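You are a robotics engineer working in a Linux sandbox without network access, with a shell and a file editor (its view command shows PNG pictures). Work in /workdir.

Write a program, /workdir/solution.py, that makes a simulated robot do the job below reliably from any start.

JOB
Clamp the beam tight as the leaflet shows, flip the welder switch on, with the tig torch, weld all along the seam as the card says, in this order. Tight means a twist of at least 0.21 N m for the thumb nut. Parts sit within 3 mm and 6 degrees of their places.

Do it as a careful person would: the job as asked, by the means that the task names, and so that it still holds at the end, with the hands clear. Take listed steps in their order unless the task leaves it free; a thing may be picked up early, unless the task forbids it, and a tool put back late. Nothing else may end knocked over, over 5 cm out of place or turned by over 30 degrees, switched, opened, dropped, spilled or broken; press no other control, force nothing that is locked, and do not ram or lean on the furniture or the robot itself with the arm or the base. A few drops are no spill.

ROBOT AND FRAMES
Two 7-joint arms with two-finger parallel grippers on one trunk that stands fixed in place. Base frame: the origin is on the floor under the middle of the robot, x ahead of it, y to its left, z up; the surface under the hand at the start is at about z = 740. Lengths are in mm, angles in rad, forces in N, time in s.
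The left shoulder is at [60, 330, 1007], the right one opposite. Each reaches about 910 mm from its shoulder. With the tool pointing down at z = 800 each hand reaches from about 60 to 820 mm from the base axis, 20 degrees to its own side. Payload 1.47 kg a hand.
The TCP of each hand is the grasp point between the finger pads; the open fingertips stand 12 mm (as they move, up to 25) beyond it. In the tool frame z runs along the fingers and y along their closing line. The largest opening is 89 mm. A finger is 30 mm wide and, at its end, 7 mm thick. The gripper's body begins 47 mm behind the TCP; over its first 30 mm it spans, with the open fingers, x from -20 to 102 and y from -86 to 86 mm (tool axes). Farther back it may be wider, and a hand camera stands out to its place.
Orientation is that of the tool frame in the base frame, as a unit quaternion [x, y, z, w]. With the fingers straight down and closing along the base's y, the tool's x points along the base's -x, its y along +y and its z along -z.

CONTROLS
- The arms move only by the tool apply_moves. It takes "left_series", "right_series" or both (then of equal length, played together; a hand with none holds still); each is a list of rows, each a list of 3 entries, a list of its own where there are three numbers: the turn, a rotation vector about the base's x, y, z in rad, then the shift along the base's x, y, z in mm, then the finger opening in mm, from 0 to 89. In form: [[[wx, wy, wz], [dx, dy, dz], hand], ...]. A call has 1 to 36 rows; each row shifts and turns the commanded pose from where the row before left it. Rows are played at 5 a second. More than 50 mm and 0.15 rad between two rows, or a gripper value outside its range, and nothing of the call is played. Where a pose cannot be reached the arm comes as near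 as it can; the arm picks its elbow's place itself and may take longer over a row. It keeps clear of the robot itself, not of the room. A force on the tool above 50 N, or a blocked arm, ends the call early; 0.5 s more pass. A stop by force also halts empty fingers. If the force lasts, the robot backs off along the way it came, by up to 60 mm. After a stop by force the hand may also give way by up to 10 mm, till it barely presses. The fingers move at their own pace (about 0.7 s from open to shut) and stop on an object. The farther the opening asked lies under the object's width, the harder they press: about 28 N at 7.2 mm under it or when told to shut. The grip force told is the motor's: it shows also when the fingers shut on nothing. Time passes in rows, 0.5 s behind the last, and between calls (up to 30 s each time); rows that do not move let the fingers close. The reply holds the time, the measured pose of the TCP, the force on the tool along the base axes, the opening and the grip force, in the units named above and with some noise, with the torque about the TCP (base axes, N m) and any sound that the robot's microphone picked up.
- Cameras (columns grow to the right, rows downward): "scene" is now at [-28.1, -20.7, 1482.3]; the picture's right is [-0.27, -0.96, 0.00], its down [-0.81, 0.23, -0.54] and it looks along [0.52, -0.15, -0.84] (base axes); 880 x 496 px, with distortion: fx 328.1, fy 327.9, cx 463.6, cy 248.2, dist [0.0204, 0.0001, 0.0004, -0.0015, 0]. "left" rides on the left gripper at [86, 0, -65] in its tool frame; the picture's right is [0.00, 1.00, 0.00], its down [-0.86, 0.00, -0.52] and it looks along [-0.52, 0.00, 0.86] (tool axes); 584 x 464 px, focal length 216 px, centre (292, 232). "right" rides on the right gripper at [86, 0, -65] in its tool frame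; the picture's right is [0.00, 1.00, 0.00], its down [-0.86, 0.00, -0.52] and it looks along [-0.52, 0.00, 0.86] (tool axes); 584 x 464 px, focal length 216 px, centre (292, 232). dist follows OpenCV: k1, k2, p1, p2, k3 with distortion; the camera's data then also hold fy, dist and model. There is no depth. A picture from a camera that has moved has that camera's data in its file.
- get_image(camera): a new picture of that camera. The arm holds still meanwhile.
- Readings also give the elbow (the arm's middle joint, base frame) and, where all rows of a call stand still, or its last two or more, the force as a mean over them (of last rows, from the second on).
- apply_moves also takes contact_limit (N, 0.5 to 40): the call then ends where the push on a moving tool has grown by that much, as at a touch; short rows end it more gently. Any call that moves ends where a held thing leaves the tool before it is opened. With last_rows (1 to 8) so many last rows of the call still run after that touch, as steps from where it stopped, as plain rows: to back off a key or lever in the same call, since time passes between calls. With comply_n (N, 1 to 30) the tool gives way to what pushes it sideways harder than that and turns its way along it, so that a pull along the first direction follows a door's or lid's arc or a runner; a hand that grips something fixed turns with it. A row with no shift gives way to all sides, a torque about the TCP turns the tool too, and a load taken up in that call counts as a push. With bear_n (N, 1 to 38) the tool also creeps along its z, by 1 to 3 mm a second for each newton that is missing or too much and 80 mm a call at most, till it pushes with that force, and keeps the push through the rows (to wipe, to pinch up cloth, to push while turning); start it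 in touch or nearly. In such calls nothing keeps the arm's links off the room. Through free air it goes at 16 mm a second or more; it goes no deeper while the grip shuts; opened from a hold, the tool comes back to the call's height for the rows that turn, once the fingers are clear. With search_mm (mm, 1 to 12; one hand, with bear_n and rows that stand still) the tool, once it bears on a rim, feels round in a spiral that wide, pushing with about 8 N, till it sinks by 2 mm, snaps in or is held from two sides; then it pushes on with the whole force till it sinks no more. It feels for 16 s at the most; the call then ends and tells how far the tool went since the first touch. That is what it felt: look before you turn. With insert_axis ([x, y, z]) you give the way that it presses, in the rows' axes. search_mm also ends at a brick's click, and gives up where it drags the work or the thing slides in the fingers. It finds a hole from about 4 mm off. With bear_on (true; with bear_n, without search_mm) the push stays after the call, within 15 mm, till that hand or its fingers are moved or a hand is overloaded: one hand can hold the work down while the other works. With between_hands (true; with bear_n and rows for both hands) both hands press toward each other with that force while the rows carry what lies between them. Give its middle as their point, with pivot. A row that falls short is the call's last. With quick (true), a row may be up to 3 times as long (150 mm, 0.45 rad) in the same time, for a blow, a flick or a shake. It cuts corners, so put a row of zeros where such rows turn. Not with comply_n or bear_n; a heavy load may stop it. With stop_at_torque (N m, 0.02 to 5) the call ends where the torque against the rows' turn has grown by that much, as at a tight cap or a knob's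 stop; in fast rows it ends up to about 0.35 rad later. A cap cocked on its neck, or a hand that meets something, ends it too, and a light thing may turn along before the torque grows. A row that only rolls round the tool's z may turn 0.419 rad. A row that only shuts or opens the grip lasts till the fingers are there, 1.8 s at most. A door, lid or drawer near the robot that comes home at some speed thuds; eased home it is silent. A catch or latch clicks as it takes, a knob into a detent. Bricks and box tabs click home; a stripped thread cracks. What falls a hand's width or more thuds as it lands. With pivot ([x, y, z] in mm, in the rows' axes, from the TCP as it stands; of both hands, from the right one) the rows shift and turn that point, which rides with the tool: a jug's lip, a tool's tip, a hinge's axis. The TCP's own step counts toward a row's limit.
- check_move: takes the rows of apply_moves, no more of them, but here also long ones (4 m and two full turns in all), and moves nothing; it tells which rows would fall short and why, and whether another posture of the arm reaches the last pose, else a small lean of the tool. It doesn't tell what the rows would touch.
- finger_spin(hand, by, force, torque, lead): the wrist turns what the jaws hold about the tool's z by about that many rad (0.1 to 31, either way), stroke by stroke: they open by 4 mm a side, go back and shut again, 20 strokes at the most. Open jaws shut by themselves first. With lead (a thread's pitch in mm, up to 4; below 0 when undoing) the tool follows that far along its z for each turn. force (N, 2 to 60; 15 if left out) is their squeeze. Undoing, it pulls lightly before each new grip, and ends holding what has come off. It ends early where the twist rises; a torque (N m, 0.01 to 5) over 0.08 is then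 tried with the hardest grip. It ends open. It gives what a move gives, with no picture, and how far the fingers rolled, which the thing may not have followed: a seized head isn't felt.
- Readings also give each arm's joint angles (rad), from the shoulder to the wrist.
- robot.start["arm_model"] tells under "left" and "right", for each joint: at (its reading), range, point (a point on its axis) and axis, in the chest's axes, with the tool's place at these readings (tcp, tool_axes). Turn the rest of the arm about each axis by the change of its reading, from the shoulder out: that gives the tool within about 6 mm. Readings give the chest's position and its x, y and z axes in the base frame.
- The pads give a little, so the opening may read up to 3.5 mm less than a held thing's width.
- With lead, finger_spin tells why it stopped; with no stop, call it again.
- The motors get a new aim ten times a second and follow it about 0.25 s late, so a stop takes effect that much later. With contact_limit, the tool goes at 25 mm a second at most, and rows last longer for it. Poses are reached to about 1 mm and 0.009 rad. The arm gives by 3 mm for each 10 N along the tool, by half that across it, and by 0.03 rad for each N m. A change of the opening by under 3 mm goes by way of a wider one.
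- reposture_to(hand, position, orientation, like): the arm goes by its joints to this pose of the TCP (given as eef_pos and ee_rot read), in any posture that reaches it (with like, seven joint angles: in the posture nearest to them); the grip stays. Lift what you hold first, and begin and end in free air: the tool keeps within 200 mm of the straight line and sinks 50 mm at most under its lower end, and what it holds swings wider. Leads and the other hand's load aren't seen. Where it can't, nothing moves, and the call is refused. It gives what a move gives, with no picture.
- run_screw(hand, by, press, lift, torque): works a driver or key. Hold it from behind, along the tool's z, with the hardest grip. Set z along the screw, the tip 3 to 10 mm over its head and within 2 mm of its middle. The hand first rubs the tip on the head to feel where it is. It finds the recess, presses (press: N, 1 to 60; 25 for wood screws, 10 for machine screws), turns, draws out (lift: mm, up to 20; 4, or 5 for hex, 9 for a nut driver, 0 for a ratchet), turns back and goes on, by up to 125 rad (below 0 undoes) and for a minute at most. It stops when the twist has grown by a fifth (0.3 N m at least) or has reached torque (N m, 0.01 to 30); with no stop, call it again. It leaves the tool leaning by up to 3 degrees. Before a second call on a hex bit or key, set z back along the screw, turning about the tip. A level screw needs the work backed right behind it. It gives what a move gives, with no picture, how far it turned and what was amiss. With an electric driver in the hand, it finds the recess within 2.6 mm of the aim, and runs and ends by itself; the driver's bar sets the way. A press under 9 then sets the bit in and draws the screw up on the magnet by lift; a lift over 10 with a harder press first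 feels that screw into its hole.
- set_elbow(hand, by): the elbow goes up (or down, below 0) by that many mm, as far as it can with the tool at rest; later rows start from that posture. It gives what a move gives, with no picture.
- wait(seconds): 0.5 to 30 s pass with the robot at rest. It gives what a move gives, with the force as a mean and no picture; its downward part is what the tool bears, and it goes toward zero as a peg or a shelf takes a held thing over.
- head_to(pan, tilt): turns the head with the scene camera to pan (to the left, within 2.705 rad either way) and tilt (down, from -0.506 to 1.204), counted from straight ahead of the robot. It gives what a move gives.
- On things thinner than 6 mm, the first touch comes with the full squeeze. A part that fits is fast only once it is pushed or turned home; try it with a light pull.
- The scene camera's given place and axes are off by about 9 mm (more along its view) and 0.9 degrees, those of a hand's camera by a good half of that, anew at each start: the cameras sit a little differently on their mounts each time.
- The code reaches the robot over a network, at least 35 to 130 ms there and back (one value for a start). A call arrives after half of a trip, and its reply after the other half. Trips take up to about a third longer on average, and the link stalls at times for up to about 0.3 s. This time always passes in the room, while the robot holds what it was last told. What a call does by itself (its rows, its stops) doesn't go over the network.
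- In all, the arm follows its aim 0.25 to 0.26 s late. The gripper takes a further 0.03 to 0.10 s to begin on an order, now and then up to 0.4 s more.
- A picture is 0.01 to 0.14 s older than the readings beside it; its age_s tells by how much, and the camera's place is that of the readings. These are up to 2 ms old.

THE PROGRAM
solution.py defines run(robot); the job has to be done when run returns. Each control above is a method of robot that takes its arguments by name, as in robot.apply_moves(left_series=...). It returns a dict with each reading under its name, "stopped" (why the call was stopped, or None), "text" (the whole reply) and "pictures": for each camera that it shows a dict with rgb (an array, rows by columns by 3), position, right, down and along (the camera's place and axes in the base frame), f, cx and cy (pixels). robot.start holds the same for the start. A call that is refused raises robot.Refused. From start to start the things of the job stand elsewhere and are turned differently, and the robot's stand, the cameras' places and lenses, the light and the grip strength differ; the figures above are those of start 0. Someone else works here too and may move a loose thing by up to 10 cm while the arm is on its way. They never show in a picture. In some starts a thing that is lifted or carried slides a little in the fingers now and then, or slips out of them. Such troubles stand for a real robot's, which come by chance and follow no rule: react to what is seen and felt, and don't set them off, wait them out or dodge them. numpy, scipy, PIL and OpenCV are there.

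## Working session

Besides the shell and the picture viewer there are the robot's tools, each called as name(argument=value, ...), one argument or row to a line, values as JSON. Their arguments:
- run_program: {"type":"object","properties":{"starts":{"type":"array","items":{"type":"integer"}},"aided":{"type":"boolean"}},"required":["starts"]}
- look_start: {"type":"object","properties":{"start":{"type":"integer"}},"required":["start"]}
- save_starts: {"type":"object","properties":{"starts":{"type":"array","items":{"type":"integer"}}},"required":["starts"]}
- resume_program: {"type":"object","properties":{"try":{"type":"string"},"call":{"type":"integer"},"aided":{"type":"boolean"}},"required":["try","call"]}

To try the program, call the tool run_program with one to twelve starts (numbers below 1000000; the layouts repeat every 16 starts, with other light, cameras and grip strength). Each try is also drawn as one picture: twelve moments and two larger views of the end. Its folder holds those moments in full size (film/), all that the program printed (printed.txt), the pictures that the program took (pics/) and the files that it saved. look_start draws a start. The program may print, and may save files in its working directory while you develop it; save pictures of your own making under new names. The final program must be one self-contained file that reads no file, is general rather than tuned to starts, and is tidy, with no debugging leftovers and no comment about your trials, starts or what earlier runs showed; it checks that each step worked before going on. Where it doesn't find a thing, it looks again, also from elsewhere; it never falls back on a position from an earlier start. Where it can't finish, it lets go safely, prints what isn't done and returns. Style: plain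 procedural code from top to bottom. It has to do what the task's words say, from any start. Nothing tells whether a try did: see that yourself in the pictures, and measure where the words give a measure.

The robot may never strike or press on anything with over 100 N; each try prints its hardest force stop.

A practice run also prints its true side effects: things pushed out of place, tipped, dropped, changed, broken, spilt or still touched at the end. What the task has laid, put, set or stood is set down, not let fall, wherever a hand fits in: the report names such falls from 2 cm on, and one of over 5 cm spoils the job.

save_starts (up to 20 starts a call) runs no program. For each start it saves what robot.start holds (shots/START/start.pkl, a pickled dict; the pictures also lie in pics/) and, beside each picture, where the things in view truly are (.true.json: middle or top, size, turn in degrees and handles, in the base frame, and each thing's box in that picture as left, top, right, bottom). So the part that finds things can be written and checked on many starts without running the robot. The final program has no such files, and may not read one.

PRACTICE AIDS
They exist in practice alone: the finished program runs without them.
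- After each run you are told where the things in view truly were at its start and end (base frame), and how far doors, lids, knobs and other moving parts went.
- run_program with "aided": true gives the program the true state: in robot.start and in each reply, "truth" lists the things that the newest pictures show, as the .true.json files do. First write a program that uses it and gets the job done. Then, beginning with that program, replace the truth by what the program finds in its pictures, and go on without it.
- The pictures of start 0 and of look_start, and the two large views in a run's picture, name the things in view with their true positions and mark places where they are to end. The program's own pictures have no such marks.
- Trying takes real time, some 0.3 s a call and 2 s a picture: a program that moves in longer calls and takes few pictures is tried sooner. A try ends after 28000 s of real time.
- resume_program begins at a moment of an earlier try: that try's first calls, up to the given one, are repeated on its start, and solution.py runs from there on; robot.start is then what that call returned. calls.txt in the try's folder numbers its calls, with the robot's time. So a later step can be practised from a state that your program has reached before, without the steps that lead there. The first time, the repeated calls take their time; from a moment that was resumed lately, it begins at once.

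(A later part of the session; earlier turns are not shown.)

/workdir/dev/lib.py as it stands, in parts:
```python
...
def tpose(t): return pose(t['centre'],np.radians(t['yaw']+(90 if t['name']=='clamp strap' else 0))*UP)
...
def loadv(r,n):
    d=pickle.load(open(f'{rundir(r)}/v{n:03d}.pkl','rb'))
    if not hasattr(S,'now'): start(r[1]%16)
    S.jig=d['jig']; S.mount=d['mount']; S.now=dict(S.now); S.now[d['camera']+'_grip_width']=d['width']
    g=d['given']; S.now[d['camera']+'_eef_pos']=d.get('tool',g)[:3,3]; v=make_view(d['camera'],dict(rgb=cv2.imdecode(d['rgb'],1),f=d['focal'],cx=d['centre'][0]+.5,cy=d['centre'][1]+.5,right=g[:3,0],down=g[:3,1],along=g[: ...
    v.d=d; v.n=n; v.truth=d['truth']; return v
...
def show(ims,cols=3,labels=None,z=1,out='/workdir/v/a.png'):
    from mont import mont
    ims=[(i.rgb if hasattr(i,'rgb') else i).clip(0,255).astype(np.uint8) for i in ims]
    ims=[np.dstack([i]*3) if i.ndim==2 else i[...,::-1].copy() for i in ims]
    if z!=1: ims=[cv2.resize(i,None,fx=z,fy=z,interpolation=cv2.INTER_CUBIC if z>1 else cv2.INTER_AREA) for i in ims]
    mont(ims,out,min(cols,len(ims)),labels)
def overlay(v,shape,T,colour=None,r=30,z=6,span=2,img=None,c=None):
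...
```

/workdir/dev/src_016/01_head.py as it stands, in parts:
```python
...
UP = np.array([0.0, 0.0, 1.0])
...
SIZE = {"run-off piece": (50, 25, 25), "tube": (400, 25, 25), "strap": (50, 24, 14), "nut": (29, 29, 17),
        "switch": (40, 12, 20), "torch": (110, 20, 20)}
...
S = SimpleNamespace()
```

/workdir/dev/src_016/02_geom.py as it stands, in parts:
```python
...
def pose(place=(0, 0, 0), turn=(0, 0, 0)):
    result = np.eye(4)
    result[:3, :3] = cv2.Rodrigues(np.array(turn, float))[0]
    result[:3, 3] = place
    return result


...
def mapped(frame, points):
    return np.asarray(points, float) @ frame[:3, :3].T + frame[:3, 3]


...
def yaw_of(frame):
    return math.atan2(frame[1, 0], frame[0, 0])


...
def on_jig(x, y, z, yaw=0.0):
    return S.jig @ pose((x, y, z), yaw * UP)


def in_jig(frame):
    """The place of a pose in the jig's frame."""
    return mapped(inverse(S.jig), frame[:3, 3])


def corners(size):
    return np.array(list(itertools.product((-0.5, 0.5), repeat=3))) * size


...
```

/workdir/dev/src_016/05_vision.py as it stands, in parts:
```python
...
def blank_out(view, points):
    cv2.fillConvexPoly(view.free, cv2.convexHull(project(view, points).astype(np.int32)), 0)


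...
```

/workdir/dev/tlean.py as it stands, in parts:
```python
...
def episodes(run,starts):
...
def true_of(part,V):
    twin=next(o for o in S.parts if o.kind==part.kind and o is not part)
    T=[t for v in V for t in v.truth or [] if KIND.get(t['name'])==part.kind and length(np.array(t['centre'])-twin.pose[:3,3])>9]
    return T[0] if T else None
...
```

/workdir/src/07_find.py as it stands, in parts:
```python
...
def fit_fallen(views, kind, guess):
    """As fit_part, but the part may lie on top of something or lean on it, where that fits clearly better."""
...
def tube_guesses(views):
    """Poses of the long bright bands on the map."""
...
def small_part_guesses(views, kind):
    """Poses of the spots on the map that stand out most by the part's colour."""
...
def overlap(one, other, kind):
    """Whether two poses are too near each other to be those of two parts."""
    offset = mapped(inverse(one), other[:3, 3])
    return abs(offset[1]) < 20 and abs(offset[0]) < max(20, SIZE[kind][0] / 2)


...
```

```bash
cd /workdir; cat src/05*.py src/06*.py
```

```text
# ---------------------------------------------------------------- pictures

def make_view(camera, picture):
    """A picture as a pinhole view, with a mask of the pixels that the gripper leaves free."""
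    rgb = np.asarray(picture["rgb"])
    focal, centre = float(picture["f"]), np.array([picture["cx"], picture["cy"]], float) - 0.5
    if "dist" in picture:
        ideal = np.array([[focal, 0, centre[0]], [0, focal, centre[1]], [0, 0, 1]])
        real = ideal + np.diag([0, picture["fy"] - focal, 0])
        rgb = cv2.undistort(rgb, real, np.array(picture["dist"], float), None, ideal)
    given = np.eye(4)
    given[:3] = np.array([picture[key] for key in ("right", "down", "along", "position")], float).T
    if camera in HANDS:
        given[:3, 3] += tool_reading(camera)[:3, 3] - (given @ inverse(CAMERA_ON_TOOL))[:3, 3]
    view = SimpleNamespace(camera=camera, rgb=rgb.astype(np.float32), focal=focal, centre=centre, given=given,
                           free=np.ones(rgb.shape[:2], np.uint8))
    if camera in HANDS:
        view.tool, view.opening = given @ inverse(CAMERA_ON_TOOL), width(camera)
        mask_gripper(view)
    return view


def mask_gripper(view):
    view.free[:430], view.free[430:] = 1, 0
    for (low, high), side in itertools.product(list(zip(*hand_boxes(view.opening)))[:3], (-1, 1)):
        box = (corners(high - low) + (low + high) / 2) * [1, side, 1]
        box[box[:, 2] < -46, 2] = -75
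        blank_out(view, mapped(view.tool, box))


def blank_out(view, points):
    cv2.fillConvexPoly(view.free, cv2.convexHull(project(view, points).astype(np.int32)), 0)


def eye_of(view):
    return view.given @ S.mount[view.camera]


def project(view, points):
    eye = eye_of(view)
    local = (np.asarray(points, float) - eye[:3, 3]) @ eye[:3, :3]
    return local[..., :2] / np.maximum(local[..., 2:], 1) * view.focal + view.centre


def on_level(view, pixels, height):
    """Where the rays through the pixels meet the level that high over the bench."""
    eye = eye_of(view)
    rays = np.c_[(np.reshape(pixels, (-1, 2)) - view.centre) / view.focal, np.ones(len(pixels))] @ eye[:3, :3].T
    return eye[:3, 3] + rays * (S.jig[2, 3] + height - eye[2, 3]) / np.minimum(rays[:, 2:], -1e-3)


def sampled(image, pixels):
    """The image's values at the pixels, and zero outside it."""
    where = [pixels[..., 1], pixels[..., 0]]
    if image.ndim == 2:
        return map_coordinates(image, where, order=1)
    return np.stack([map_coordinates(image[..., channel], where, order=1) for channel in range(3)], -1)


def look(hand):
    """Let the hand settle and take a picture with its camera."""
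    command("wait", seconds=0.5)
    view = make_view(hand, S.robot.get_image(camera=hand)["pictures"][hand])
    S.aim[hand] = stepped(S.aim[hand], *step_between(tool(hand), view.tool))
    S.bias[hand] = step_between(tool_reading(hand), view.tool)[1]
    return view


def look_at(hand, target, distance, heading):
    """A list with one view of the target from the empty hand; empty where the arm can't get one."""
    goal = viewpoint(hand, target, distance, heading)
    return [look(hand)] if goal is not None and travel(hand, goal, WIDE_OPEN) else []


def tint(rgb, colour):
    """Above zero where the pixels have that colour."""
    red, green, blue = np.moveaxis(rgb, -1, 0)
    total = red + green + blue + 20
    if colour == "blue":
        return (blue - red) / total - 0.13
    if colour == "green":
        return (green - np.maximum(red, blue)) / total - 0.07
    if colour == "red":
        return (red - 2 * green + blue).clip(None, red - green) / total - 0.13
    if colour == "pink":
        return (red - 2 * green + blue).clip(None, red - green) / total - 0.06
    return (np.minimum(red, green) - blue) / total - 0.2


def mask_of(view, colour):
    return (tint(view.rgb, colour) > 0) & view.free


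def blobs(mask, least):
    """The middles of the mask's patches with at least that many pixels."""
    _, _, stats, middles = cv2.connectedComponentsWithStats(mask.astype(np.uint8))
    return middles[1:][stats[1:, cv2.CC_STAT_AREA] >= least]


def outline(view, shape, frame):
    """Points along the outline that a convex shape has in the view, with its outward normals there."""
    pixels = project(view, mapped(frame, shape))
    hull = cv2.convexHull(pixels.astype(np.float32), returnPoints=False)[:, 0]
    following = np.roll(hull, -1)
    sides = pixels[following] - pixels[hull]
    ends = np.cumsum(length(sides))
    along = np.arange(0.7, ends[-1], max(2.0, ends[-1] / 200))
    side = np.searchsorted(ends, along)
    share = ((ends[side] - along) / length(sides)[side])[:, None]
    normals = sides[side][:, ::-1] * [1, -1] / length(sides)[side, None]
    return shape[hull[side]] * share + shape[following[side]] * (1 - share), normals


def edges_near(view, points, normals, frame, colour, span):
    """Where the colour ends, within a span of pixels across each outline point.

    Returns the points that have such an edge, their normals, the edges' pixels, and how many were in view.
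    """
    across = np.arange(-span - 1.5, span + 1.51, 0.25)
    middles = project(view, mapped(frame, points))
    pixels = middles[:, None] + across[:, None] * normals[:, None]
    seen = sampled(view.free, pixels).all(1)
    profile = sampled(view.rgb, pixels)
    slope = gaussian_filter1d(profile, 2, axis=1, order=1, mode="nearest")
    if colour in ("dark", "bright"):
        rise = 150 * slope.mean(-1) / (profile.mean(-1) + 40)
        strength, ending = (rise if colour == "dark" else -rise).clip(0), True
    else:
        inside = tint(profile, colour) > 0
        strength = length(slope * [0.55, 0.77, 0.33])
        ending = maximum_filter1d(np.roll(inside, 1, 1) & ~inside & (across > across[0]), 11, axis=1)
    usable = strength * ending * (np.abs(across) <= span)
    weights = strength ** 3 * (np.abs(across - across[usable.argmax(1), None]) <= 1.5) + 1e-12
    offsets = weights @ across / weights.sum(1)
    found = seen & (usable.max(1) > 1.3)
    return points[found], normals[found], (middles + offsets[:, None] * normals)[found], seen.sum()


def edge_errors(view, edges, frame):
    """How far, in pixels, the edges lie outside the outline."""
    points, normals, pixels, _ = edges
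    return ((pixels - project(view, mapped(frame, points))) * normals).sum(1)
# ---------------------------------------------------------------- the jig and the cameras

def match_locators(view):
    """The jig pose that puts most locators on blue patches of the view, and how many it does."""
    patches = on_level(view, blobs(mask_of(view, "blue"), 6), 20)[:, :2]
    patches = patches[length(patches) < 1300]
    best, pattern = (0, S.jig), np.array(LOCATORS)[:, :2]
    for yaw in np.radians(np.arange(-90, 90, 1.5)) if len(patches) else ():
        spread = pattern @ pose(turn=yaw * UP)[:2, :2].T
        middles = (patches[:, None] - spread).reshape(-1, 2)
        misses = length(middles[:, None, None] + spread[:, None] - patches).min(2)
        scores = (1 - (misses / 16) ** 2).clip(0).sum(1)
        if scores.max() > best[0]:
            best = scores.max(), pose([*middles[scores.argmax()], BENCH_HEIGHT], yaw * UP)
    return best


def best_match(views):
    return max((match_locators(view) for view in views), key=lambda match: match[0])


def find_jig():
    """Find the jig roughly, in the first pictures or else with the arms aside and the head turned."""
    score, jig = best_match([make_view(camera, picture) for camera, picture in S.now["pictures"].items()])
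    for pan in (0, 0.5, -0.5):
        if score > 5.5:
            break
        park("left")
        park("right")
        command("head_to", pan=pan, tilt=0.95)
        score, jig = match_locators(make_view("scene", S.robot.get_image(camera="scene")["pictures"]["scene"]))
    if score <= 5.5:
        raise RuntimeError("the jig isn't in sight")
    set_jig(jig)


def set_jig(jig):
    """Take that pose for the jig, and keep the hands off it and off the leaflet and card that lean back behind it."""
    S.jig = jig
    boxes = [((0, 0, PLATE_TOP), (144, 490, 0))] + [((x, y, 23), (2 * a - 2, 2 * b - 2, 3)) for x, y, a, b in LOCATORS]
    for side in (-1, 1):
        boxes += [((side * STUD_X, 0, 45), (7, 7, 40)), ((side * 62, 0, 31), (12, 37, 22))]
    for z in range(0, 270, 18):
        boxes += [((205 + 0.75 * z, 355, z), (0, 440, 0)), ((236 + 0.75 * z, -60, z), (0, 320, 0))]
    S.fixtures["jig"] = np.concatenate([filled_box(on_jig(*middle), size) for middle, size in boxes])


def locator_shapes():
    levels = ((PLATE_TOP, 0), (22.3, 0), (25, 2.2))
    return [np.array([(x + i * (a - chamfer), y + j * (b - chamfer), z) for z, chamfer in levels
                      for i in (-1, 1) for j in (-1, 1)]) for x, y, a, b in LOCATORS]


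def fit_mounts_and_jig(views):
    """Fit the cameras' seats on the hands and the jig's pose to the locators. Returns the error in pixels."""
    shapes, rough = locator_shapes(), best_match(views[:4])[1]
    spreads = np.array([8, 8, 8, 0.02, 0.02, 0.02] * 2 + [30, 30, 0.1, 2])

    def adopt(values):
        for hand, seat in zip(HANDS, values[:12].reshape(2, 2, 3)):
            S.mount[hand] = pose(*seat)
        return rough @ pose((values[12], values[13], 0), values[14] * UP)

    def patch_errors(values, pairs):
        jig = adopt(values)
        return np.concatenate([project(view, mapped(jig, point)) - patch for view, point, patch in pairs] + [values / spreads])

    def outline_errors(values, found):
        jig, widening = adopt(values), values[15]
        return np.concatenate([edge_errors(view, edges, jig) - widening for view, edges in found] + [values / spreads])

    values = np.zeros(len(spreads))
    for reach in (24, 10):
        jig, pairs = adopt(values), []
        for view in views:
            patches = blobs(mask_of(view, "blue"), 25)
            for patch, place in zip(patches, on_level(view, patches, 19)):
                point = min((shape.mean(0) for shape in shapes), key=lambda middle: length(mapped(jig, middle) - place))
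                if length(mapped(jig, point) - place) < reach:
                    pairs.append((view, point, patch))
        if sum(view.camera == views[-1].camera for view, _, _ in pairs) < 10:
            return math.inf
        values = least_squares(patch_errors, values, args=(pairs,), loss="soft_l1", x_scale=spreads).x
    for span in (3, 1.5):
        jig, found = adopt(values), []
        for view in views:
            mask_gripper(view)
            points, normals = (np.concatenate(part) for part in zip(*(outline(view, shape, jig) for shape in shapes)))
            found.append((view, edges_near(view, points, normals, jig, "blue", span)))
        result = least_squares(outline_errors, values, args=(found,), loss="soft_l1", f_scale=0.3, x_scale=spreads)
        values = result.x
    set_jig(adopt(values))
    return np.median(np.abs(result.fun))


def calibrate(hand, views):
    """Add views of this hand's half of the jig from all round, which fix the jig's pose and the camera's seat."""
    side, quarter = SIDE[hand], SIDE[hand] * math.pi / 2
    first = ((0, 190, 240, 0), (-70, 290, 290, -quarter), (0, 165, 135, -quarter),
             (130 * side, 60, 310, math.pi), (0, 60, 240, quarter), (0, 165, 135, quarter))
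    further = ((0, 200, 260, math.pi), (0, 80, 260, 0), (0, 160, 300, quarter))
    for stations in (first, further):
        for x, y, distance, heading in stations:
            views += look_at(hand, on_jig(x, side * y, 20)[:3, 3], distance, yaw_of(S.jig) + heading)
        if sum(view.camera == hand for view in views) >= 4 and fit_mounts_and_jig(views) < 0.4:
            return
    raise RuntimeError(f"the {hand} camera's pictures of the jig don't agree")
```

```bash
cd /workdir; cat src/09*.py src/10*.py; cat dev/drop.py; cat dev/log.py; cat dev/sub.py
```

```text
# ---------------------------------------------------------------- the thumb nuts

def clockwise_arc(start, centre, angle, turn_step, lead=0.0):
    """Poses that turn the tool about the vertical through the centre, sinking by the lead for each turn."""
    count = max(1, math.ceil(abs(angle) / turn_step))
    return [shifted(turned(start, -part * UP, centre), -lead * part / (2 * math.pi) * UP)
            for part in angle * np.arange(1, count + 1) / count]


def turn_clockwise(hand, centre, angle, turn_step, torque, lead=0.0):
    """Turn the hand by the angle, or till the torque has grown that much. Returns how far it went."""
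    start, before = S.aim[hand], winding(hand, tool(hand), joints(hand)[6])
    if play(hand, clockwise_arc(start, centre, angle, turn_step, lead), turn_step=0.41, stop_at_torque=torque):
        return angle
    rough = before - winding(hand, tool(hand), joints(hand)[6])
    return rough + wrapped(lean_and_heading(start)[1] - lean_and_heading(tool(hand))[1] - rough)


def plan_strokes(nut):
    """The hand, grasp and first heading that give the nut the longest comfortable stroke."""
    (holds, hold_costs), step, plans = grasps("nut"), math.pi / 16, []
    frames = np.array([nut.pose @ pose(turn=-index * step * UP) for index in range(32)])
    for hand in HANDS:
        ratings = rate_grasps(hand, frames, holds, 40, obstacles(nut), 2)
        for hold, hold_cost, costs, windings in zip(holds, hold_costs, *ratings):
            goes_on = (np.maximum(costs, np.roll(costs, -1)) < 2.5) & (np.abs(windings - np.roll(windings, -1)) < 0.5)
            for first in np.flatnonzero(goes_on & ~np.roll(goes_on, 1)):
                stroke = step * np.roll(goes_on, -first).argmin()
                plans.append(SimpleNamespace(part=nut, hand=hand, grasp=hold, source=frames[first], opening=40,
                                             stroke=stroke, cost=10 / stroke + hold_cost + 0.3 * S.parked[hand]))
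    if not plans:
        raise RuntimeError("a thumb nut is out of reach")
    return min(plans, key=lambda plan: plan.cost)


def tighten(nut):
    """Spin the nut down stroke by stroke, then twist it slowly till it bears the torque twice running.

    Where the pads slide round the nut before that, the torque is eased, but never below the least allowed.
    """
    plan, centre = plan_strokes(nut), nut.pose[:3, 3]
    hand, pace = plan.hand, 0.4 if plan.grasp[2, 2] < -0.999 else 0.14
    if not (travel(hand, backed_off(plan.source @ plan.grasp), plan.opening) and close_on(plan)):
        raise RuntimeError("a thumb nut can't be gripped")
    stops, total, torque = 0, 0.0, FULL_TORQUE
    while holding(plan) and total < 60:
        if stops:
            angle = turn_clockwise(hand, centre, min(plan.stroke, 1.4), 0.04, torque)
        else:
            angle = turn_clockwise(hand, centre, plan.stroke, pace, 0.16, THREAD_PITCH)
        total += max(angle, 0.3)
        if "torque" in str(S.now["stopped"]):
            stops += 1
        elif stops:
            stops, torque = 0, max(LEAST_TORQUE, 0.85 * torque)
        if stops == 3:
            break
        height = max(STRAP_TOP, THREAD_START - THREAD_PITCH * total / (2 * math.pi)) + SIZE["nut"][2] / 2
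        plan.source = shifted(plan.source, (height - in_jig(plan.source)[2]) * UP)
        grip(hand, plan.opening)
        play(hand, clockwise_arc(S.aim[hand], centre, -angle, pace) + [plan.source @ plan.grasp], turn_step=0.41)
        grip(hand, 0)
    let_go(plan)
    if stops < 3 or THREAD_PITCH * total / (2 * math.pi) < (THREAD_START - STRAP_TOP) / 2:
        raise RuntimeError("a thumb nut won't come down tight")


def tighten_nuts():
    for nut in [part for part in S.parts if part.kind == "nut"]:
        tighten(nut)


# ---------------------------------------------------------------- the switch

def switch_heading(view):
    """Which way the white line on top of the switch's bar points, from the jig's x axis."""
    lines = np.array([[(x, y, SIZE["switch"][2] / 2) for x in range(8, 16)] for y in (0, -3.5, 3.5)])
    headings = np.radians(np.arange(-180, 180, 2))
    points = np.array([mapped(pose(S.switch.pose[:3, 3], (yaw_of(S.jig) + heading) * UP), lines) for heading in headings])
    blue = sampled(view.rgb[..., 2], project(view, points)).mean(2)
    return headings[gaussian_filter1d(blue[:, 0] - blue[:, 1:].max(1), 2, mode="wrap").argmax()]


def switch_on():
    """Turn the bar a quarter turn, so that its mark points from OFF on the left to ON on the right."""
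    upright = pose(S.switch.pose[:3, 3], yaw_of(S.jig) * UP)
    plan = plan_move(S.switch, upright, upright)
    if plan.cost == math.inf:
        raise RuntimeError("the switch is out of reach")
    hand, middle = plan.hand, plan.target
    for _ in range(4):
        if not travel(hand, backed_off(middle @ plan.grasp), 45):
            continue
        heading = switch_heading(look(hand))
        if abs(heading + math.pi / 4) < 0.15:
            return
        plan.source, plan.opening = middle @ pose(turn=heading * UP), 45
        if play(hand, [backed_off(plan.source @ plan.grasp)]) and close_on(plan):
            turn_clockwise(hand, middle[:3, 3], heading + math.pi / 4 + 0.12, 0.05, 0.3)
            let_go(plan)
            S.switch.pose = upright
    raise RuntimeError("the switch won't turn to ON")


# ---------------------------------------------------------------- the weld

def torch_on_seam(y, height, attitude):
    """The torch's pose with its tip that high over the seam.

    Its attitude (heading, pitch, roll) is the given one at the left end and eases to upright at the right.
    """
    upright = np.array([math.pi / 2, 0, 0])
    angles = upright + (attitude - upright) * (y + SEAM_END) / (2 * SEAM_END)
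    return S.jig @ pose((0.4, y, BEAM_TOP + height), Rotation.from_euler("ZYX", angles).as_rotvec()) @ pose(-TORCH_TIP)


def plan_weld():
    """The hand, grasp and attitude that take the torch from its rest all along the seam with the least strain."""
    points, (holds, hold_costs), plans = obstacles(S.torch), grasps("torch"), []
    attitudes = np.radians(list(itertools.product(range(40, 91, 10), (0, -5), range(-24, 25, 8))))
    frames = np.array([S.torch.pose] + [torch_on_seam(SEAM_END, 0, attitude) for attitude in attitudes])
    for hand in HANDS:
        costs, windings = rate_grasps(hand, frames, holds, 42, points, 8)
        costs = (costs[:, :1] + costs[:, 1:] + hold_costs[:, None] + np.abs(attitudes - [math.pi / 2, 0, 0]) @ [2, 4, 3]
                 + 2 * S.parked[hand] + np.where(np.abs(windings[:, 1:] - windings[:, :1]) < math.pi, 0, np.inf))
        plans += [SimpleNamespace(part=S.torch, hand=hand, grasp=holds[h], source=S.torch.pose, opening=42,
                                  attitude=attitudes[a], cost=costs[h, a]) for h, a in np.argwhere(np.isfinite(costs))]
    tall = points[points[:, 2] > S.jig[2, 3] + BEAM_TOP + 3]
    for plan in sorted(plans, key=lambda plan: plan.cost):
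        way = np.array([torch_on_seam(y, 0, plan.attitude) for y in np.linspace(SEAM_END, -SEAM_END, 21)])
        if pose_costs(plan.hand, way @ plan.grasp, 20, points, 8).max() < 4 and all(room_round("torch", frame, tall) > 2 for frame in way):
            return plan
    raise RuntimeError("the torch can't reach along the seam")


def torch_slide(plan):
    """How far the held torch sits ahead of where it is thought to be, by the rear edge of its dark handle."""
    view, slides = look(plan.hand), np.arange(-13, 15, 0.25)
    lines = [[(HANDLE_REAR + slide, y, 9) for y in range(-4, 5)] for slide in slides]
    shade = sampled(view.rgb, project(view, mapped(view.tool @ inverse(plan.grasp), lines))).mean((1, 2))
    return slides[gaussian_filter1d(shade, 4, order=1, mode="nearest").argmax()]


def carry_torch(plan, goal):
    """Carry the torch to above that pose, and allow for how it sits in the fingers there. True if it got there."""
    if not (holding(plan) and carry(plan, goal)):
        return False
    plan.grasp = pose((-torch_slide(plan), 0, 0)) @ plan.grasp
    return holding(plan)


def run_bead(plan, start, end):
    """Touch the tip on the seam, lift it to strike the arc, follow the seam without a stop, and lift away.

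    A pause between calls would be a stop, so all of it is one call. Its rows last long enough because
    the idle hand moves too, and under a contact limit no hand goes faster than 25 mm a second.
    """
    hand, idle = plan.hand, OTHER[plan.hand]
    count = math.ceil((start - end - 9.5) / (2 * WELDING_SPEED))
    stations = np.append(start - 1.5, np.linspace(start - 10, end - 0.5, count + 1))
    ready = torch_on_seam(stations[0], 7, plan.attitude)
    if not (carry_torch(plan, ready) and play(hand, [ready @ plan.grasp], step=3, contact_limit=2)):
        return
    if not feel(hand, -17 * UP, 1.5, speed=2.5):
        return
    touch = in_jig(held_pose(plan) @ pose(TORCH_TIP))[2] - BEAM_TOP
    height = np.clip(ARC_LENGTH, touch + 4.6, touch + 5.7)
    way = [S.aim[hand]] + [torch_on_seam(y, height, plan.attitude) @ plan.grasp for y in stations]
    way.append(shifted(way[-1], 25 * UP))
    seconds = -np.diff(stations) / ([STARTING_SPEED] + count * [WELDING_SPEED])
    strides = np.r_[0, 25 * seconds * np.resize([1, 1, -1, -1], len(seconds)), 0]
    command("apply_moves", contact_limit=8, last_rows=1,
            **{hand + "_series": [row(*step_between(a, b), 0) for a, b in zip(way, way[1:])],
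               idle + "_series": [row(stride * UP, 0 * UP, S.opening[idle]) for stride in strides]})
    aside, S.aim = S.aim[idle], {one: tool(one) for one in HANDS}
    play(idle, [aside])


def find_torch_again():
    S.torch.pose = search("the torch in its rest", find_torch, [], S.torch.pose[:3, 3] + 150 * S.jig[:3, 1])


def put_torch_back(plan):
    """Lay the torch in its rest, and see that it lies there."""
    plan.target = plan.source
    if carry_torch(plan, plan.target):
        lower(plan, 16, 9)
    elif holding(plan):
        raise RuntimeError("the torch can't be brought back to its rest")
    let_go(plan)
    S.torch.pose, score = fit_part([look(plan.hand)], "torch", plan.target)
    if score < 0.4 or length((S.torch.pose - plan.target)[:3, 3]) > 10:
        find_torch_again()


def bead_width(views, y):
    """How wide the bright band between coppery borders is at that place, judged against the tubes beside it."""
    points = mapped(S.jig, [[(x, y + dy, BEAM_TOP) for dy in range(-3, 4)] for x in np.arange(-12, 12, 0.3)])
    showing = nearest_views(views, points.mean((0, 1)))
    if not showing:
        raise RuntimeError("the bead can't be looked over")
    profile = sampled(showing[0].rgb, project(showing[0], points)).mean(1)
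    red, _, blue = (profile[20:60] / (1 + np.median(np.r_[profile[:18], profile[-18:]], 0))).T
    coppery = np.flatnonzero(red > 1.13 * blue)
    return 0.3 * (red[coppery[0]:coppery[-1] + 1] > 0.6).sum() if len(coppery) else 0.0


def unwelded_stretches():
    """The stretches of the seam, each from its left end to its right, where the bead is thin or missing."""
    views = []
    for y in (-135, 0, 135):
        target = on_jig(0, y, BEAM_TOP)[:3, 3]
        views += look_at(nearer_hand(target), target, 170, yaw_of(S.jig) + math.pi)
    widths = np.array([bead_width(views, y) for y in np.arange(SEAM_END - 5, -SEAM_END, -10)])
    wanting = widths < max(2.9, 0.57 * np.median(widths))
    return (SEAM_END - 10 * np.flatnonzero(np.diff(np.r_[0, wanting, 0]))).reshape(-1, 2).tolist()


def weld():
    """Weld from left to right, look the bead over, and go back to any stretch that was missed."""
    stretches = [(SEAM_END, -SEAM_END)]
    for _ in range(7):
        plan = plan_weld()
        if not take(plan):
            find_torch_again()
            continue
        for start, end in stretches:
            run_bead(plan, start, end)
        put_torch_back(plan)
        stretches = unwelded_stretches()
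        if not stretches:
            return
    raise RuntimeError("the bead has gaps")
# ---------------------------------------------------------------- the job

def begin(robot):
    S.robot, S.now = robot, robot.start
    S.arm, S.chest = robot.start["arm_model"], np.array(robot.start["chest position"], float)
    S.bias = dict.fromkeys(HANDS, 0 * UP)
    S.aim = {hand: tool(hand) for hand in HANDS}
    S.opening = dict.fromkeys(HANDS, WIDE_OPEN)
    S.parked = dict.fromkeys(HANDS, False)
    S.mount = dict.fromkeys(HANDS + ("scene",), np.eye(4))
    S.jig = pose(BENCH_HEIGHT * UP)
    S.parts, S.held = [], None
    S.fixtures = {hand: np.concatenate([ring(75, z) + shoulder(hand) for z in range(-260, 80, 20)]) for hand in HANDS}


def stand_clear():
    """Set down whatever is still held, and take both hands away."""
    if S.held:
        feel(S.held.hand, -150 * UP, 5, speed=20)
        let_go(S.held)
    for hand in HANDS:
        park(hand)


def run(robot):
    begin(robot)
    steps = [("finding the things", survey), ("laying the parts in the jig", lay_in_parts),
             ("tightening the thumb nuts", tighten_nuts), ("switching the welder on", switch_on),
             ("welding the seam", weld)]
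    try:
        while steps:
            steps[0][1]()
            steps.pop(0)
        print("The beam is clamped tight, the welder is on and the seam is welded.")
    except (RuntimeError, robot.Refused) as trouble:
        print(f"Stopped because {trouble}. Not done: {', '.join(name for name, _ in steps)}.")
    try:
        stand_clear()
    except (RuntimeError, robot.Refused) as trouble:
        print(f"The hands stay where they are because {trouble}.")
_play = play
DROP = SimpleNamespace(rng=None, done=[])
def play(hand, poses, **k):
    if D.stack and D.stack[-1] == 'carry' and len(poses) > 1 and sum(p is S.held.part for p in DROP.done) < DROPS.get(S.held.part.kind, 0):
        DROP.rng = DROP.rng or np.random.default_rng(int(abs(sum(S.now['left_wrist_force']) * 1000 + S.now['time'] * 10)))
        DROP.done.append(S.held.part)
        way = [S.aim[hand]] + list(poses) + [poses[-1]] * 5
        i = int(DROP.rng.integers(0, len(poses) + 1))
        rows = [row(*step_between(a, b), 0 if j < i else 50) for j, (a, b) in enumerate(zip(way[:i + 5], way[1:]))]
        command("apply_moves", **{hand + "_series": rows[:36]})
        S.aim[hand] = tool(hand)
        command("wait", seconds=1.0)
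        say('DROP', S.held.part.kind, i, len(poses), held_pose(S.held))
        return False
    return _play(hand, poses, **k)
DROPS = {'run-off piece': 1, 'tube': 1, 'strap': 1, 'nut': 1}
def trial(robot):
    begin(robot)
    try: survey(); lay_in_parts(); print('LAID IN')
    except RuntimeError as e: print('FAILED', e)
    stand_clear()
import pickle as _pk, time as _tm, traceback as _tb
np.set_printoptions(precision=2, suppress=True, linewidth=200)
D = SimpleNamespace(n=0, depth=0, truth=None, stack=[], log=None, rec=None)
def _s(v):
    if isinstance(v, np.ndarray) and v.shape == (4, 4):
        w = Rotation.from_matrix(v[:3, :3]).as_euler('ZYX', degrees=True) if v[2, 2] > 0 else np.degrees(np.r_[lean_and_heading(v)[1], lean_and_heading(v)[0][:2]])
        return '<%.1f %.1f %.1f|%.1f %.1f %.1f>' % (*(in_jig(v) if abs(v[2, 3]) > 400 else v[:3, 3]), *w)
    if isinstance(v, np.ndarray): return str(v) if v.size < 12 else 'arr'
    if isinstance(v, (float, np.floating)): return '%.2f' % v
    if isinstance(v, SimpleNamespace):
        return 'V%s' % getattr(v, 'n', '') if hasattr(v, 'rgb') else '{' + ' '.join(_s(x) for k, x in vars(v).items() if k in ('kind', 'pose', 'hand', 'take', 'leave', 'cost', 'score')) + '}'
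    if isinstance(v, (list, tuple)): return '[' + ' '.join(_s(x) for x in v[:9]) + (' ..]' if len(v) > 9 else ']')
    return 'fn' if callable(v) else str(v)
def say(*a): print('%6.1f' % S.now['time'], ' ' * D.depth, *[_s(x) for x in a], flush=True, file=D.log)
def _trace(name):
    f = globals().get(name)
    if not f: return
    def g(*a, **k):
        D.depth += 1; D.stack.append(name); t = _tm.process_time()
        try: r = f(*a, **k)
        finally: D.depth -= 1; D.stack.pop()
        t = _tm.process_time() - t
        say(name, *a, '->', r, '(cpu %.1f)' % t if t > 1.5 else '')
        return r
    globals()[name] = g
_make_view = make_view
def make_view(camera, picture):
    v = _make_view(camera, picture); v.n = D.n; D.n += 1
    d = dict(vars(v)); d['rgb'] = cv2.imencode('.png', v.rgb.astype(np.uint8))[1]; d['free'] = None
    d.update(width=width(camera) if camera in HANDS else 0, truth=D.truth, jig=S.jig, mount=dict(S.mount), stack=list(D.stack), time=S.now['time'],
             parts=[{k: x for k, x in vars(p).items() if not isinstance(x, SimpleNamespace)} for p in S.parts])
    _pk.dump(d, open('v%03d.pkl' % v.n, 'wb'))
    return v
class _Spy:
    def __init__(s, r): s.r = r; s.start = r.start; s.Refused = r.Refused; D.truth = r.start.get('truth'); s.n = 0
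    def __getattr__(s, name):
        def g(**k):
            s.n += 1
            if S.now['time'] > LIMIT: raise KeyError('time limit')
            try: r = getattr(s.r, name)(**k)
            except s.Refused as e:
                say('REFUSED', name, str(e)[:200]); raise
            D.truth = r.get('truth', D.truth)
            if name != 'get_image':
                hp = getattr(S, 'held', None)
                _pk.dump(dict(n=s.n, name=name, k=k, stack=list(D.stack), held=hp and (hp.part.kind, hp.hand, hp.grasp), aim=dict(S.aim), r={x: y for x, y in r.items() if x not in ('pictures', 'text')}), D.rec); D.rec.flush()
                ex = [l.split('; the commanded')[0].replace('the force on the tool changed by as much as was asked', 'CONTACT')[:170] for l in r['text'].split('\n') if not l.startswith(('left_', 'right_', 'chest', 'head', 'time', 'left joints', 'right joints'))]
                h = k.get('hand') or ('left' if 'left_series' in k else 'right')
                if ex and name != 'check_move': print('%6.1f' % r['time'], ' ' * D.depth, '#%d' % s.n, ex, 'F', r[h + '_wrist_force'], 'T', r[h + '_wrist_torque'], 'w', r[h + '_grip_width'], 'at', np.array(r[h + '_eef_pos']) - S.jig[:3, 3], *(('q', np.array(r[h + '_joint angles'])) if 'CONTACT' not in str(ex) else ()), flush=True, file=D.log)
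            return r
        return g
_run = run
def run(robot):
    t = _tm.time(); D.log = open('log.txt', 'w'); D.rec = open('rec.pkl', 'wb')
    for name in TRACE.split(): _trace(name)
    try: (globals().get('trial') or _run)(_Spy(robot))
    except Exception: print(_tb.format_exc())
    print('END robot time', S.now['time'], 'calls', S.robot.n, 'views', D.n, 'real', round(_tm.time() - t), 'wall', _tm.strftime('%H:%M:%S'))
LIMIT = 1600
TRACE = 'fit_mounts_and_jig find_switch find_torch find_pair find_again plan_next_move take close_on balanced torch_slide press_on drag_clear work_tube_home find_torch_again put_back carry lower seat lies_home plan_strokes tighten switch_heading plan_weld run_bead put_torch_back unwelded_stretches'
def sub(f,a,b,n=1):
    import glob
    if not f.endswith('.py'): f=glob.glob(f'/workdir/src/{f}*.py')[0]
    s=open(f).read(); assert a in s,('MISSING',f,a[:80]); assert n==0 or s.count(a)==n,('COUNT',s.count(a),a[:80]); open(f,'w').write(s.replace(a,b))
def put(f,name,text):
    import glob,re
    f=glob.glob(f'/workdir/src/{f}*.py')[0]; s=open(f).read()
    m=re.search(r'^def %s\(.*?(?=\n\n\n|\Z)'%name,s,re.S|re.M); assert m,name
    open(f,'w').write(s[:m.start()]+text.strip('\n')+(s[m.end():] or '\n') if text else s[:m.start()]+s[m.end():].lstrip('\n'))
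```

```bash
cd /workdir; cat dev/tlean.py; cat dev/t.py; cat dev/lib.py; cat dev/dv.py; ls runs | tail -30
```

```text
from lib import *
def episodes(run,starts):
    for s in starts:
        cur=[]
        for n,st in stacks((run,s))+[(0,[])]:
            if 'find_again' in st: cur.append(n)
            elif cur:
                V=[loadv((run,s),k) for k in cur]; grp=[[V[0]]]
                for a,b in zip(V,V[1:]):
                    if all(np.allclose(p['pose'],q['pose']) for p,q in zip(a.d['parts'],b.d['parts'])): grp[-1].append(b)
                    else: grp.append([b])
                log=[(float(l.split()[0]),l) for l in open(rundir((run,s))+'/log.txt') if 'plan_next_move' in l]
                for g in grp:
                    l=[l for t,l in log if t<g[0].d['time']][-1]; kind=l.split('{')[1].split(' <')[0]
                    setparts(g[0]); S.mount=g[0].d['mount']; e=eye_of(g[0]); c=e[:3,3]+310*(pose(turn=(0,0,0))[:3,:3]@e[:3,2])
                    part=min([p for p in S.parts if p.kind==kind and not p.done],key=lambda p:length(project(g[0],p.pose[:3,3]*[1,1,0]+755*UP)-[292,170]))
                    yield s,part,g
                cur=[]
def true_of(part,V):
    twin=next(o for o in S.parts if o.kind==part.kind and o is not part)
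    T=[t for v in V for t in v.truth or [] if KIND.get(t['name'])==part.kind and length(np.array(t['centre'])-twin.pose[:3,3])>9]
    return T[0] if T else None
if __name__=='__main__':
  seen=set()
  for s,part,V in episodes(15,[0,1,2,4,6,9,10,11]):
    t=true_of(part,V)
    if not t or part.kind=='tube' or tuple(t['centre']) in seen: continue
    seen.add(tuple(t['centre'])); T=tpose(t); x,y,z=in_jig(T); k=part.kind
    g=on_jig(x,y,ground_height(x,y)+SIZE[k][2]/2,yaw_of(T)); f,sc=fit_part(V[:2],k,g); t0=time.time()
    fits=[fit_outlines(V[:2],features_of(k),f@pose(r*UP,(a,b,0)),(10,10,10,.5,.5,.5*(k!='nut')),(6,4,2)) for r,a,b in ((0,0,0),(20,0,0),(8,.5,0),(8,-.5,0),(12,0,.5),(12,0,-.5))]
    F,SC=max(fits,key=lambda f:f[1])
    print(s,k,in_jig(T).round(),'dz %.0f'%(T[2,3]-g[2,3]),'flat %.2f'%sc,'free',np.array([f[1] for f in fits]),(F-T)[:3,3].round(),'tilt %.0f'%np.degrees(np.arccos(F[2,2])),'%.1fs'%(time.time()-t0))
import lib
from tlean import *
seen=set()
for s,part,V in episodes(15,eval(sys.argv[1])):
    t=true_of(part,V)
    if t and tuple(t['centre']) in seen: continue
    if t: seen.add(tuple(t['centre']))
    used=[]
    def mv(near=None):
        for v in V: used.append(v); yield v
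    lib.more_views=mv; t0=time.time(); last=in_jig(part.pose)
    try: find_again(part); r=str(in_jig(part.pose).round())+' tilt %.0f'%np.degrees(np.arccos(min(1,part.pose[2,2])))
    except RuntimeError as e: r='LOST'
    if not t or r=='LOST' or length(part.pose[:3,3]-t['centre'])>2.5 or part.pose[2,2]<0.99999 or len(used)>2: print(s,V[0].n,part.kind,'last',last.round(),'true',t and in_jig(tpose(t)).round(),'->',r,len(used),'%.1fs'%(time.time()-t0))
import glob,pickle,json,time,sys
exec(''.join(open(f).read()+'\n\n' for f in sorted(glob.glob('/workdir/src/[0-9]*.py'))))
np.set_printoptions(precision=2,suppress=True,linewidth=200)
def start(s):
    st=pickle.load(open(f'/workdir/shots/{s}/start.pkl','rb')); begin(SimpleNamespace(start=st)); return st
def truths(s):
    T={}
    for f in glob.glob(f'/workdir/shots/{s}/pics/*.true.json'):
        d=json.load(open(f)); d=d if isinstance(d,list) else d.get('things',d)
        for t in d: T[(t['name'],tuple(t['centre']))]=t
    return list(T.values())
KIND={'clamp strap':'strap','long box tube':'tube','run-off piece':'run-off piece','thumb nut':'nut'}
def tpose(t): return pose(t['centre'],np.radians(t['yaw']+(90 if t['name']=='clamp strap' else 0))*UP)
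def rundir(r): return '/workdir/runs/%03d_start%d'%r
def loadv(r,n):
    d=pickle.load(open(f'{rundir(r)}/v{n:03d}.pkl','rb'))
    if not hasattr(S,'now'): start(r[1]%16)
    S.jig=d['jig']; S.mount=d['mount']; S.now=dict(S.now); S.now[d['camera']+'_grip_width']=d['width']
    g=d['given']; S.now[d['camera']+'_eef_pos']=d.get('tool',g)[:3,3]; v=make_view(d['camera'],dict(rgb=cv2.imdecode(d['rgb'],1),f=d['focal'],cx=d['centre'][0]+.5,cy=d['centre'][1]+.5,right=g[:3,0],down=g[:3,1],along=g[:3,2],position=g[:3,3]))
    v.d=d; v.n=n; v.truth=d['truth']; return v
def nviews(r): return len(glob.glob(rundir(r)+'/v???.pkl'))
def show(ims,cols=3,labels=None,z=1,out='/workdir/v/a.png'):
    from mont import mont
    ims=[(i.rgb if hasattr(i,'rgb') else i).clip(0,255).astype(np.uint8) for i in ims]
    ims=[np.dstack([i]*3) if i.ndim==2 else i[...,::-1].copy() for i in ims]
    if z!=1: ims=[cv2.resize(i,None,fx=z,fy=z,interpolation=cv2.INTER_CUBIC if z>1 else cv2.INTER_AREA) for i in ims]
    mont(ims,out,min(cols,len(ims)),labels)
def overlay(v,shape,T,colour=None,r=30,z=6,span=2,img=None,c=None):
    c=(project(v,T[:3,3]) if c is None else np.array(c)).round().astype(int); im=cv2.getRectSubPix((v.rgb if img is None else img).clip(0,255).astype(np.uint8),(2*r+1,2*r+1),(float(c[0]),float(c[1])))
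    im=cv2.resize(im,None,fx=z,fy=z,interpolation=cv2.INTER_NEAREST if z>3 else cv2.INTER_CUBIC); f=lambda p:tuple(((p-c+r+.5)*z).astype(int).tolist())
    if shape is not None:
        P,N=outline(v,shape,T) if not isinstance(shape,tuple) else shape
        for p in project(v,mapped(T,P)): cv2.circle(im,f(p),1,(0,255,255),-1)
        if colour:
            for p in edges_near(v,P,N,T,colour,span)[2]: cv2.circle(im,f(p),1,(255,255,0),-1)
    return im
def world(s):
    """S filled in from the truth of a saved start"""
    start(s); T=[]
    for k in [x for x in list(range(32))+[44,60,76,92] if x%16==s%16]:
        for t in truths(k):
            if not any(t['name']==u['name'] and length(np.array(t['centre'])-u['centre'])<15 for u in T): T.append(t)
    j=[t for t in T if t['name']=='beam jig'][0]; set_jig(pose([*j['centre'][:2],740]))
    S.parts=[SimpleNamespace(kind=KIND[t['name']],pose=tpose(t),done=False) for t in T if t['name'] in KIND]
    for p in S.parts: p.pose[2,3]=740+SIZE[p.kind][2]/2
    set_switch(on_jig(-65,-440,48)); set_torch(on_jig(-78,-325,76,np.pi))
    S.parked={'left':False,'right':True}
def recs(r):
    f=open(rundir(r)+'/rec.pkl','rb'); R=[]
    while True:
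        try: R.append(pickle.load(f))
        except EOFError: return R
def rtool(r,h): return pose(r[h+'_eef_pos'],Rotation.from_quat(r[h+'_ee_rot']).as_rotvec())
def tjig(s): return pose([*[t for t in truths(s%16) if t['name']=='beam jig'][0]['centre'][:2],740])
def tnear(truth,kind,p):
    T=[t for t in truth or [] if KIND.get(t['name'],'torch' if t['name']=='tig torch' else '')==kind]
    return min(T,key=lambda t:length(np.array(t['centre'])-p)) if T else None
def setparts(v):
    S.parts=[SimpleNamespace(**p) for p in v.d['parts']]; set_jig(v.d['jig'])
    for p in list(S.parts):
        if p.kind=='torch': S.parts.remove(p); set_torch(p.pose)
        if p.kind=='switch': S.parts.remove(p); set_switch(shifted(p.pose,-10*UP))
def stacks(r): return [(n,pickle.load(open(f'{rundir(r)}/v{n:03d}.pkl','rb'))['stack']) for n in range(nviews(r))]
from lib import *
# dv.py run [(start,time,(x,y))...]: first two find_again views after that time, cropped round the place
run=int(sys.argv[1]); ims=[];lab=[]; r=int(sys.argv[3]) if len(sys.argv)>3 else 70
for s,t,p in eval(sys.argv[2]):
    k=0
    for n,st in stacks((run,s)):
        if 'find_again' in st:
            v=loadv((run,s),n)
            if v.d['time']>t and k<2:
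                k+=1; ims.append(overlay(v,None,on_jig(*p,20),r=r,z=max(1,round(190/r)))); lab.append('%d v%d'%(s,n))
show(ims,4,lab)
015_start6
015_start9
016_start100
016_start101
016_start102
016_start103
016_start104
016_start105
016_start106
016_start107
016_start108
016_start109
016_start110
016_start111
017_start6
018_start10
019_start10
020_start10
021_start0
021_start1
021_start10
021_start11
021_start13
021_start2
021_start3
021_start4
021_start5
021_start6
021_start7
021_start9
```

```bash
cd /workdir; cat > dev/t.py <<'E'
import lib
from tlean import *
run=int(sys.argv[1])
for s in eval(sys.argv[2]):
  n=0
  for s,part,V in episodes(run,[s]):
    if part.kind!=sys.argv[3]: continue
    n+=1
    if n>4: break
    t=true_of(part,V)
    twin = next(other for other in S.parts if other.kind == part.kind and other is not part)
    as_left = pose(part.pose[:3, 3], yaw_of(part.pose) * UP)
    for v in V: blank_out(v, mapped(twin.pose, corners(SIZE[part.kind])))
    views=V[:2]; kind=part.kind
    guesses = [as_left, *(tube_guesses(views) if kind == "tube" else small_part_guesses(views, kind))]
    fits = [fit_fallen(views, kind, guess) for guess in guesses if in_jig(guess)[1] > in_jig(S.torch.pose)[1] + 20]
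    fits=sorted(fits,key=lambda f:-f[1]); out=[]
    for f,sc in fits:
        if sc>0.4 and not any(overlap(o,f,kind) for o,_ in out): out.append((f,sc))
    print(s,V[0].n,len(V),'last',in_jig(part.pose).round(),'true',t and in_jig(tpose(t)).round(),' | '.join('%s t%.0f %.2f'%(in_jig(f).round(),np.degrees(np.arccos(min(1,f[2,2]))),sc) for f,sc in out))
E
cd dev; for g in "[0,1,2]" "[3,4,5]" "[6,7,9]" "[10,11,13]"; do (python3 t.py 21 $g "run-off piece" > /tmp/o_$g.txt 2>&1 &) ; done; sleep 100; cat /tmp/o_\[*; nproc
```

```text
0 18 2 last [-69. -52.  64.] true [-136.   43.   12.] [ -83. -215.   12.] t0 0.70 | [-155.  104.   19.] t62 0.42 | [-148. -173.   12.] t0 0.42
0 21 2 last [ -82. -214.   12.] true [-136.   43.   12.] [ -83. -217.   12.] t0 0.69 | [-138.   45.   12.] t0 0.62 | [-155.  -59.   14.] t23 0.53
0 24 2 last [ -83. -221.   12.] true [-136.   43.   12.] [ -82. -222.   12.] t0 0.67 | [-138.   45.   12.] t0 0.63 | [-20. 324.  17.] t27 0.47
0 26 2 last [ -82. -222.   12.] true [-136.   43.   12.] [-263.   15.   12.] t0 0.70 | [ -84. -223.   12.] t0 0.63 | [-21. 323.  16.] t26 0.57
1 18 2 last [  -1. -212.   50.] true [ -7. -84.  24.] [ -7. -84.  24.] t0 0.98 | [-172.   23.   12.] t0 0.72 | [-173.  -35.   12.] t0 0.63 | [ -4. 273.  12.] t0 0.61 | [ -3. 230.  24.] t0 0.60 | [-170.  -94.   12.] t0 0.43
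1 23 2 last [-31. 264.  50.] true [-106.  380.   12.] [-106.  380.   12.] t0 0.97 | [-114.  -95.   12.] t0 0.68 | [-172.   34.   12.] t0 0.67 | [-169. -130.   12.] t0 0.64 | [-166.  120.   22.] t63 0.61 | [-121.   61.   12.] t0 0.60 | [-121.  153.   22.] t29 0.46
2 18 2 last [ 39. 235.  58.] true [ 47. 337.  12.] [ 48. 337.  12.] t0 1.00 | [-175. -123.   12.] t0 0.76 | [-100. -110.   12.] t0 0.71 | [-169.  -43.   12.] t0 0.66 | [ -96. -140.   17.] t45 0.60 | [-174.  119.   12.] t0 0.58 | [-164.  176.   28.] t32 0.44
2 23 2 last [ -0. 213.  50.] true [ -9. 273.  12.] [ -9. 274.  12.] t0 0.88 | [-175. -118.   12.] t0 0.74 | [-106.  -28.   12.] t0 0.70 | [-166.  -45.   12.] t0 0.62 | [-175.  185.   12.] t0 0.46
10 18 2 last [-11. 191.  49.] true [-13. 289.  12.] [-13. 289.  12.] t0 0.96 | [-181.   11.   12.] t0 0.64 | [-164. -134.   12.] t0 0.54
10 23 2 last [-69. 265.  50.] true [-185.  371.   12.] [-185.  371.   12.] t0 0.99 | [-185.   42.   12.] t0 0.66 | [-107.   93.   12.] t0 0.62 | [-188.   92.   12.] t0 0.57 | [-179.   -3.   17.] t60 0.54 | [-170.  -76.   18.] t57 0.51
11 18 3 last [ -35. -165.   51.] true [-88. -65.  12.] [-94. 411.  12.] t0 0.60 | [-107.   78.   12.] t0 0.45 | [ 12. 265.  12.] t0 0.45 | [-109.  169.   12.] t0 0.45
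11 22 9 last [-110.   32.   12.] true [-88. -65.  12.] [-130. -148.   12.] t0 0.52
11 34 2 last [-37. 250.  50.] true [-141.  306.   12.] [-141.  306.   12.] t0 1.00 | [-106.   94.   12.] t0 0.53 | [-112.   40.   22.] t36 0.51 | [-121.  -46.   12.] t0 0.49
13 18 2 last [-65.  14.  89.] true [-96. 141.  26.] [-96. 141.  25.] t37 0.75 | [-177. -226.   12.] t0 0.68
13 24 2 last [ -1. 213.  53.] true [ 42. 315.  12.] [ 42. 315.  12.] t0 0.98 | [-178. -218.   12.] t0 0.77 | [-179. -129.   12.] t0 0.70 | [-106. -191.   18.] t37 0.62 | [-180.  -46.   16.] t51 0.55
3 18 2 last [ -11. -186.   53.] true [-60. -91.  24.] [-60. -91.  24.] t0 0.94 | [150. 452.  19.] t17 0.85 | [187. 281.  26.] t38 0.70 | [-200.   85.   12.] t0 0.62 | [-200.  -62.   12.] t0 0.56
3 23 2 last [  4. 285.  50.] true [-19. 385.  12.] [-19. 385.  12.] t0 0.97 | [-277.  114.   12.] t0 0.75 | [-106. -140.   12.] t0 0.71 | [-206. -125.   12.] t0 0.69 | [-195.  102.   12.] t0 0.66 | [-206. -191.   12.] t0 0.62 | [-127.   24.   12.] t0 0.61 | [-132.   93.   17.] t53 0.61 | [-199.   18.   18.] t47 0.50 | [157. 416.  12.] t0 0.40
4 18 2 last [  11. -127.   52.] true [-23.  89.  24.] [-23.  90.  24.] t0 0.94 | [-183.   -3.   12.] t0 0.58 | [-156.  104.   21.] t36 0.57 | [-174.   35.   12.] t0 0.52 | [-103.  414.   18.] t29 0.51
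4 23 2 last [-85. 272.  52.] true [-136.  307.   12.] [-136.  307.   12.] t0 0.99 | [-194.  -21.   12.] t0 0.66 | [-159.  116.   12.] t0 0.56 | [-170.   79.   16.] t36 0.49 | [-113.  100.   20.] t22 0.48 | [-211. -164.   17.] t70 0.47 | [-202. -109.   14.] t63 0.44
5 18 2 last [ 21. 313.  12.] true [  6. 398.  12.] [  6. 398.  12.] t0 0.99 | [-176.   -6.   12.] t0 0.76 | [-87. 104.  12.] t0 0.70 | [ -82. -105.   17.] t60 0.66 | [-86. 174.  18.] t46 0.60 | [-156.   94.   22.] t55 0.57 | [-145.  168.   12.] t0 0.56 | [-181.  -59.   19.] t55 0.55
5 21 2 last [ 3. 49. 50.] true [  5. 189.  24.] [-84. -93.  12.] t0 0.66 | [-86. 110.  12.] t0 0.53 | [-144.  159.   12.] t0 0.51 | [-11. 174.  24.] t0 0.44
5 24 2 last [-82. -93.  12.] true [  5. 189.  24.] [  5. 190.  24.] t0 0.74 | [-82. -91.  12.] t0 0.68 | [ 92. 451.  12.] t0 0.53
5 27 2 last [-83. -89.  12.] true [  5. 189.  24.] [  5. 189.  24.] t0 0.70 | [-82. -88.  12.] t0 0.68 | [ 96. 481.  26.] t8 0.43
6 18 2 last [ 19. -70.  51.] true [41. 59. 24.] [41. 59. 24.] t0 0.77 | [-156.  128.   12.] t0 0.69 | [-119.  402.   12.] t0 0.44 | [-98. 169.  12.] t0 0.41
6 23 2 last [-59. 337.  50.] true [-119.  461.   12.] [-119.  461.   12.] t0 1.00 | [233. 541.  12.] t0 0.65 | [-162.  100.   19.] t33 0.62 | [-178.  -35.   16.] t39 0.60 | [-183.  -77.   14.] t62 0.49
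7 18 2 last [  -1. -213.   49.] true [   8. -178.   24.] [   8. -178.   24.] t0 0.97 | [-155.   36.   12.] t0 0.69 | [ -87. -165.   12.] t0 0.60 | [-149.   99.   19.] t35 0.49 | [-174. -205.   12.] t0 0.45 | [-170. -100.   12.] t0 0.43
7 22 2 last [  -7. -214.   31.] true [  19. -213.   34.] [  19. -214.   34.] t28 0.71 | [-152.  123.   12.] t0 0.64 | [-168.  -86.   12.] t0 0.62 | [-154.   49.   12.] t0 0.62 | [-262.   73.   21.] t53 0.60 | [ -87. -164.   12.] t0 0.60 | [-175. -206.   12.] t0 0.48 | [-153.  -41.   12.] t0 0.45
7 28 2 last [-48. 365.  51.] true [-73. 454.  12.] [-73. 454.  12.] t0 1.00 | [-155.   63.   12.] t0 0.61 | [-104.  138.   16.] t57 0.57 | [-150.  147.   19.] t66 0.55 | [-160.   -7.   20.] t33 0.54
9 18 2 last [ -40. -104.   49.] true [-83.  57.  18.] [-88.  62.  12.] t0 0.68 | [-188.  106.   15.] t29 0.51 | [ 27. 262.  12.] t0 0.46
9 21 2 last [-88.  62.  12.] true [-83.  57.  18.] [-85.  57.  19.] t44 0.74 | [-156. -179.   20.] t65 0.56 | [-168. -106.   15.] t39 0.50 | [-168.  -50.   12.] t0 0.41 | [-185.  112.   12.] t0 0.41
9 24 2 last [-83.  58.  21.] true [-82.  57.  20.] [-84.  57.  22.] t46 0.74 | [-165. -134.   14.] t66 0.53 | [-156. -194.   12.] t0 0.46
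9 26 2 last [-84.  57.  22.] true [-85.  71.  12.] [-87.  70.  15.] t21 0.69 | [-155. -201.   17.] t54 0.52
2
```

```bash
cd /workdir/dev; cat > t2.py <<'E'
from lib import *
ims=[];lab=[]
for s,n,p in [(0,21,(-83,-217)),(0,21,(-136,43)),(0,26,(-263,15)),(5,24,(-82,-91)),(5,24,(5,189)),(11,18,(-88,-65)),(2,18,(-175,-123)),(3,18,(150,452))]:
    for k in (0,1):
        v=loadv((21,s),n+k); ims.append(overlay(v,None,on_jig(*p,15),r=55,z=3)); lab.append('%d v%d %s'%(s,n+k,p))
show(ims,4,lab)
E
python3 t2.py
```

```text
(no output)
```

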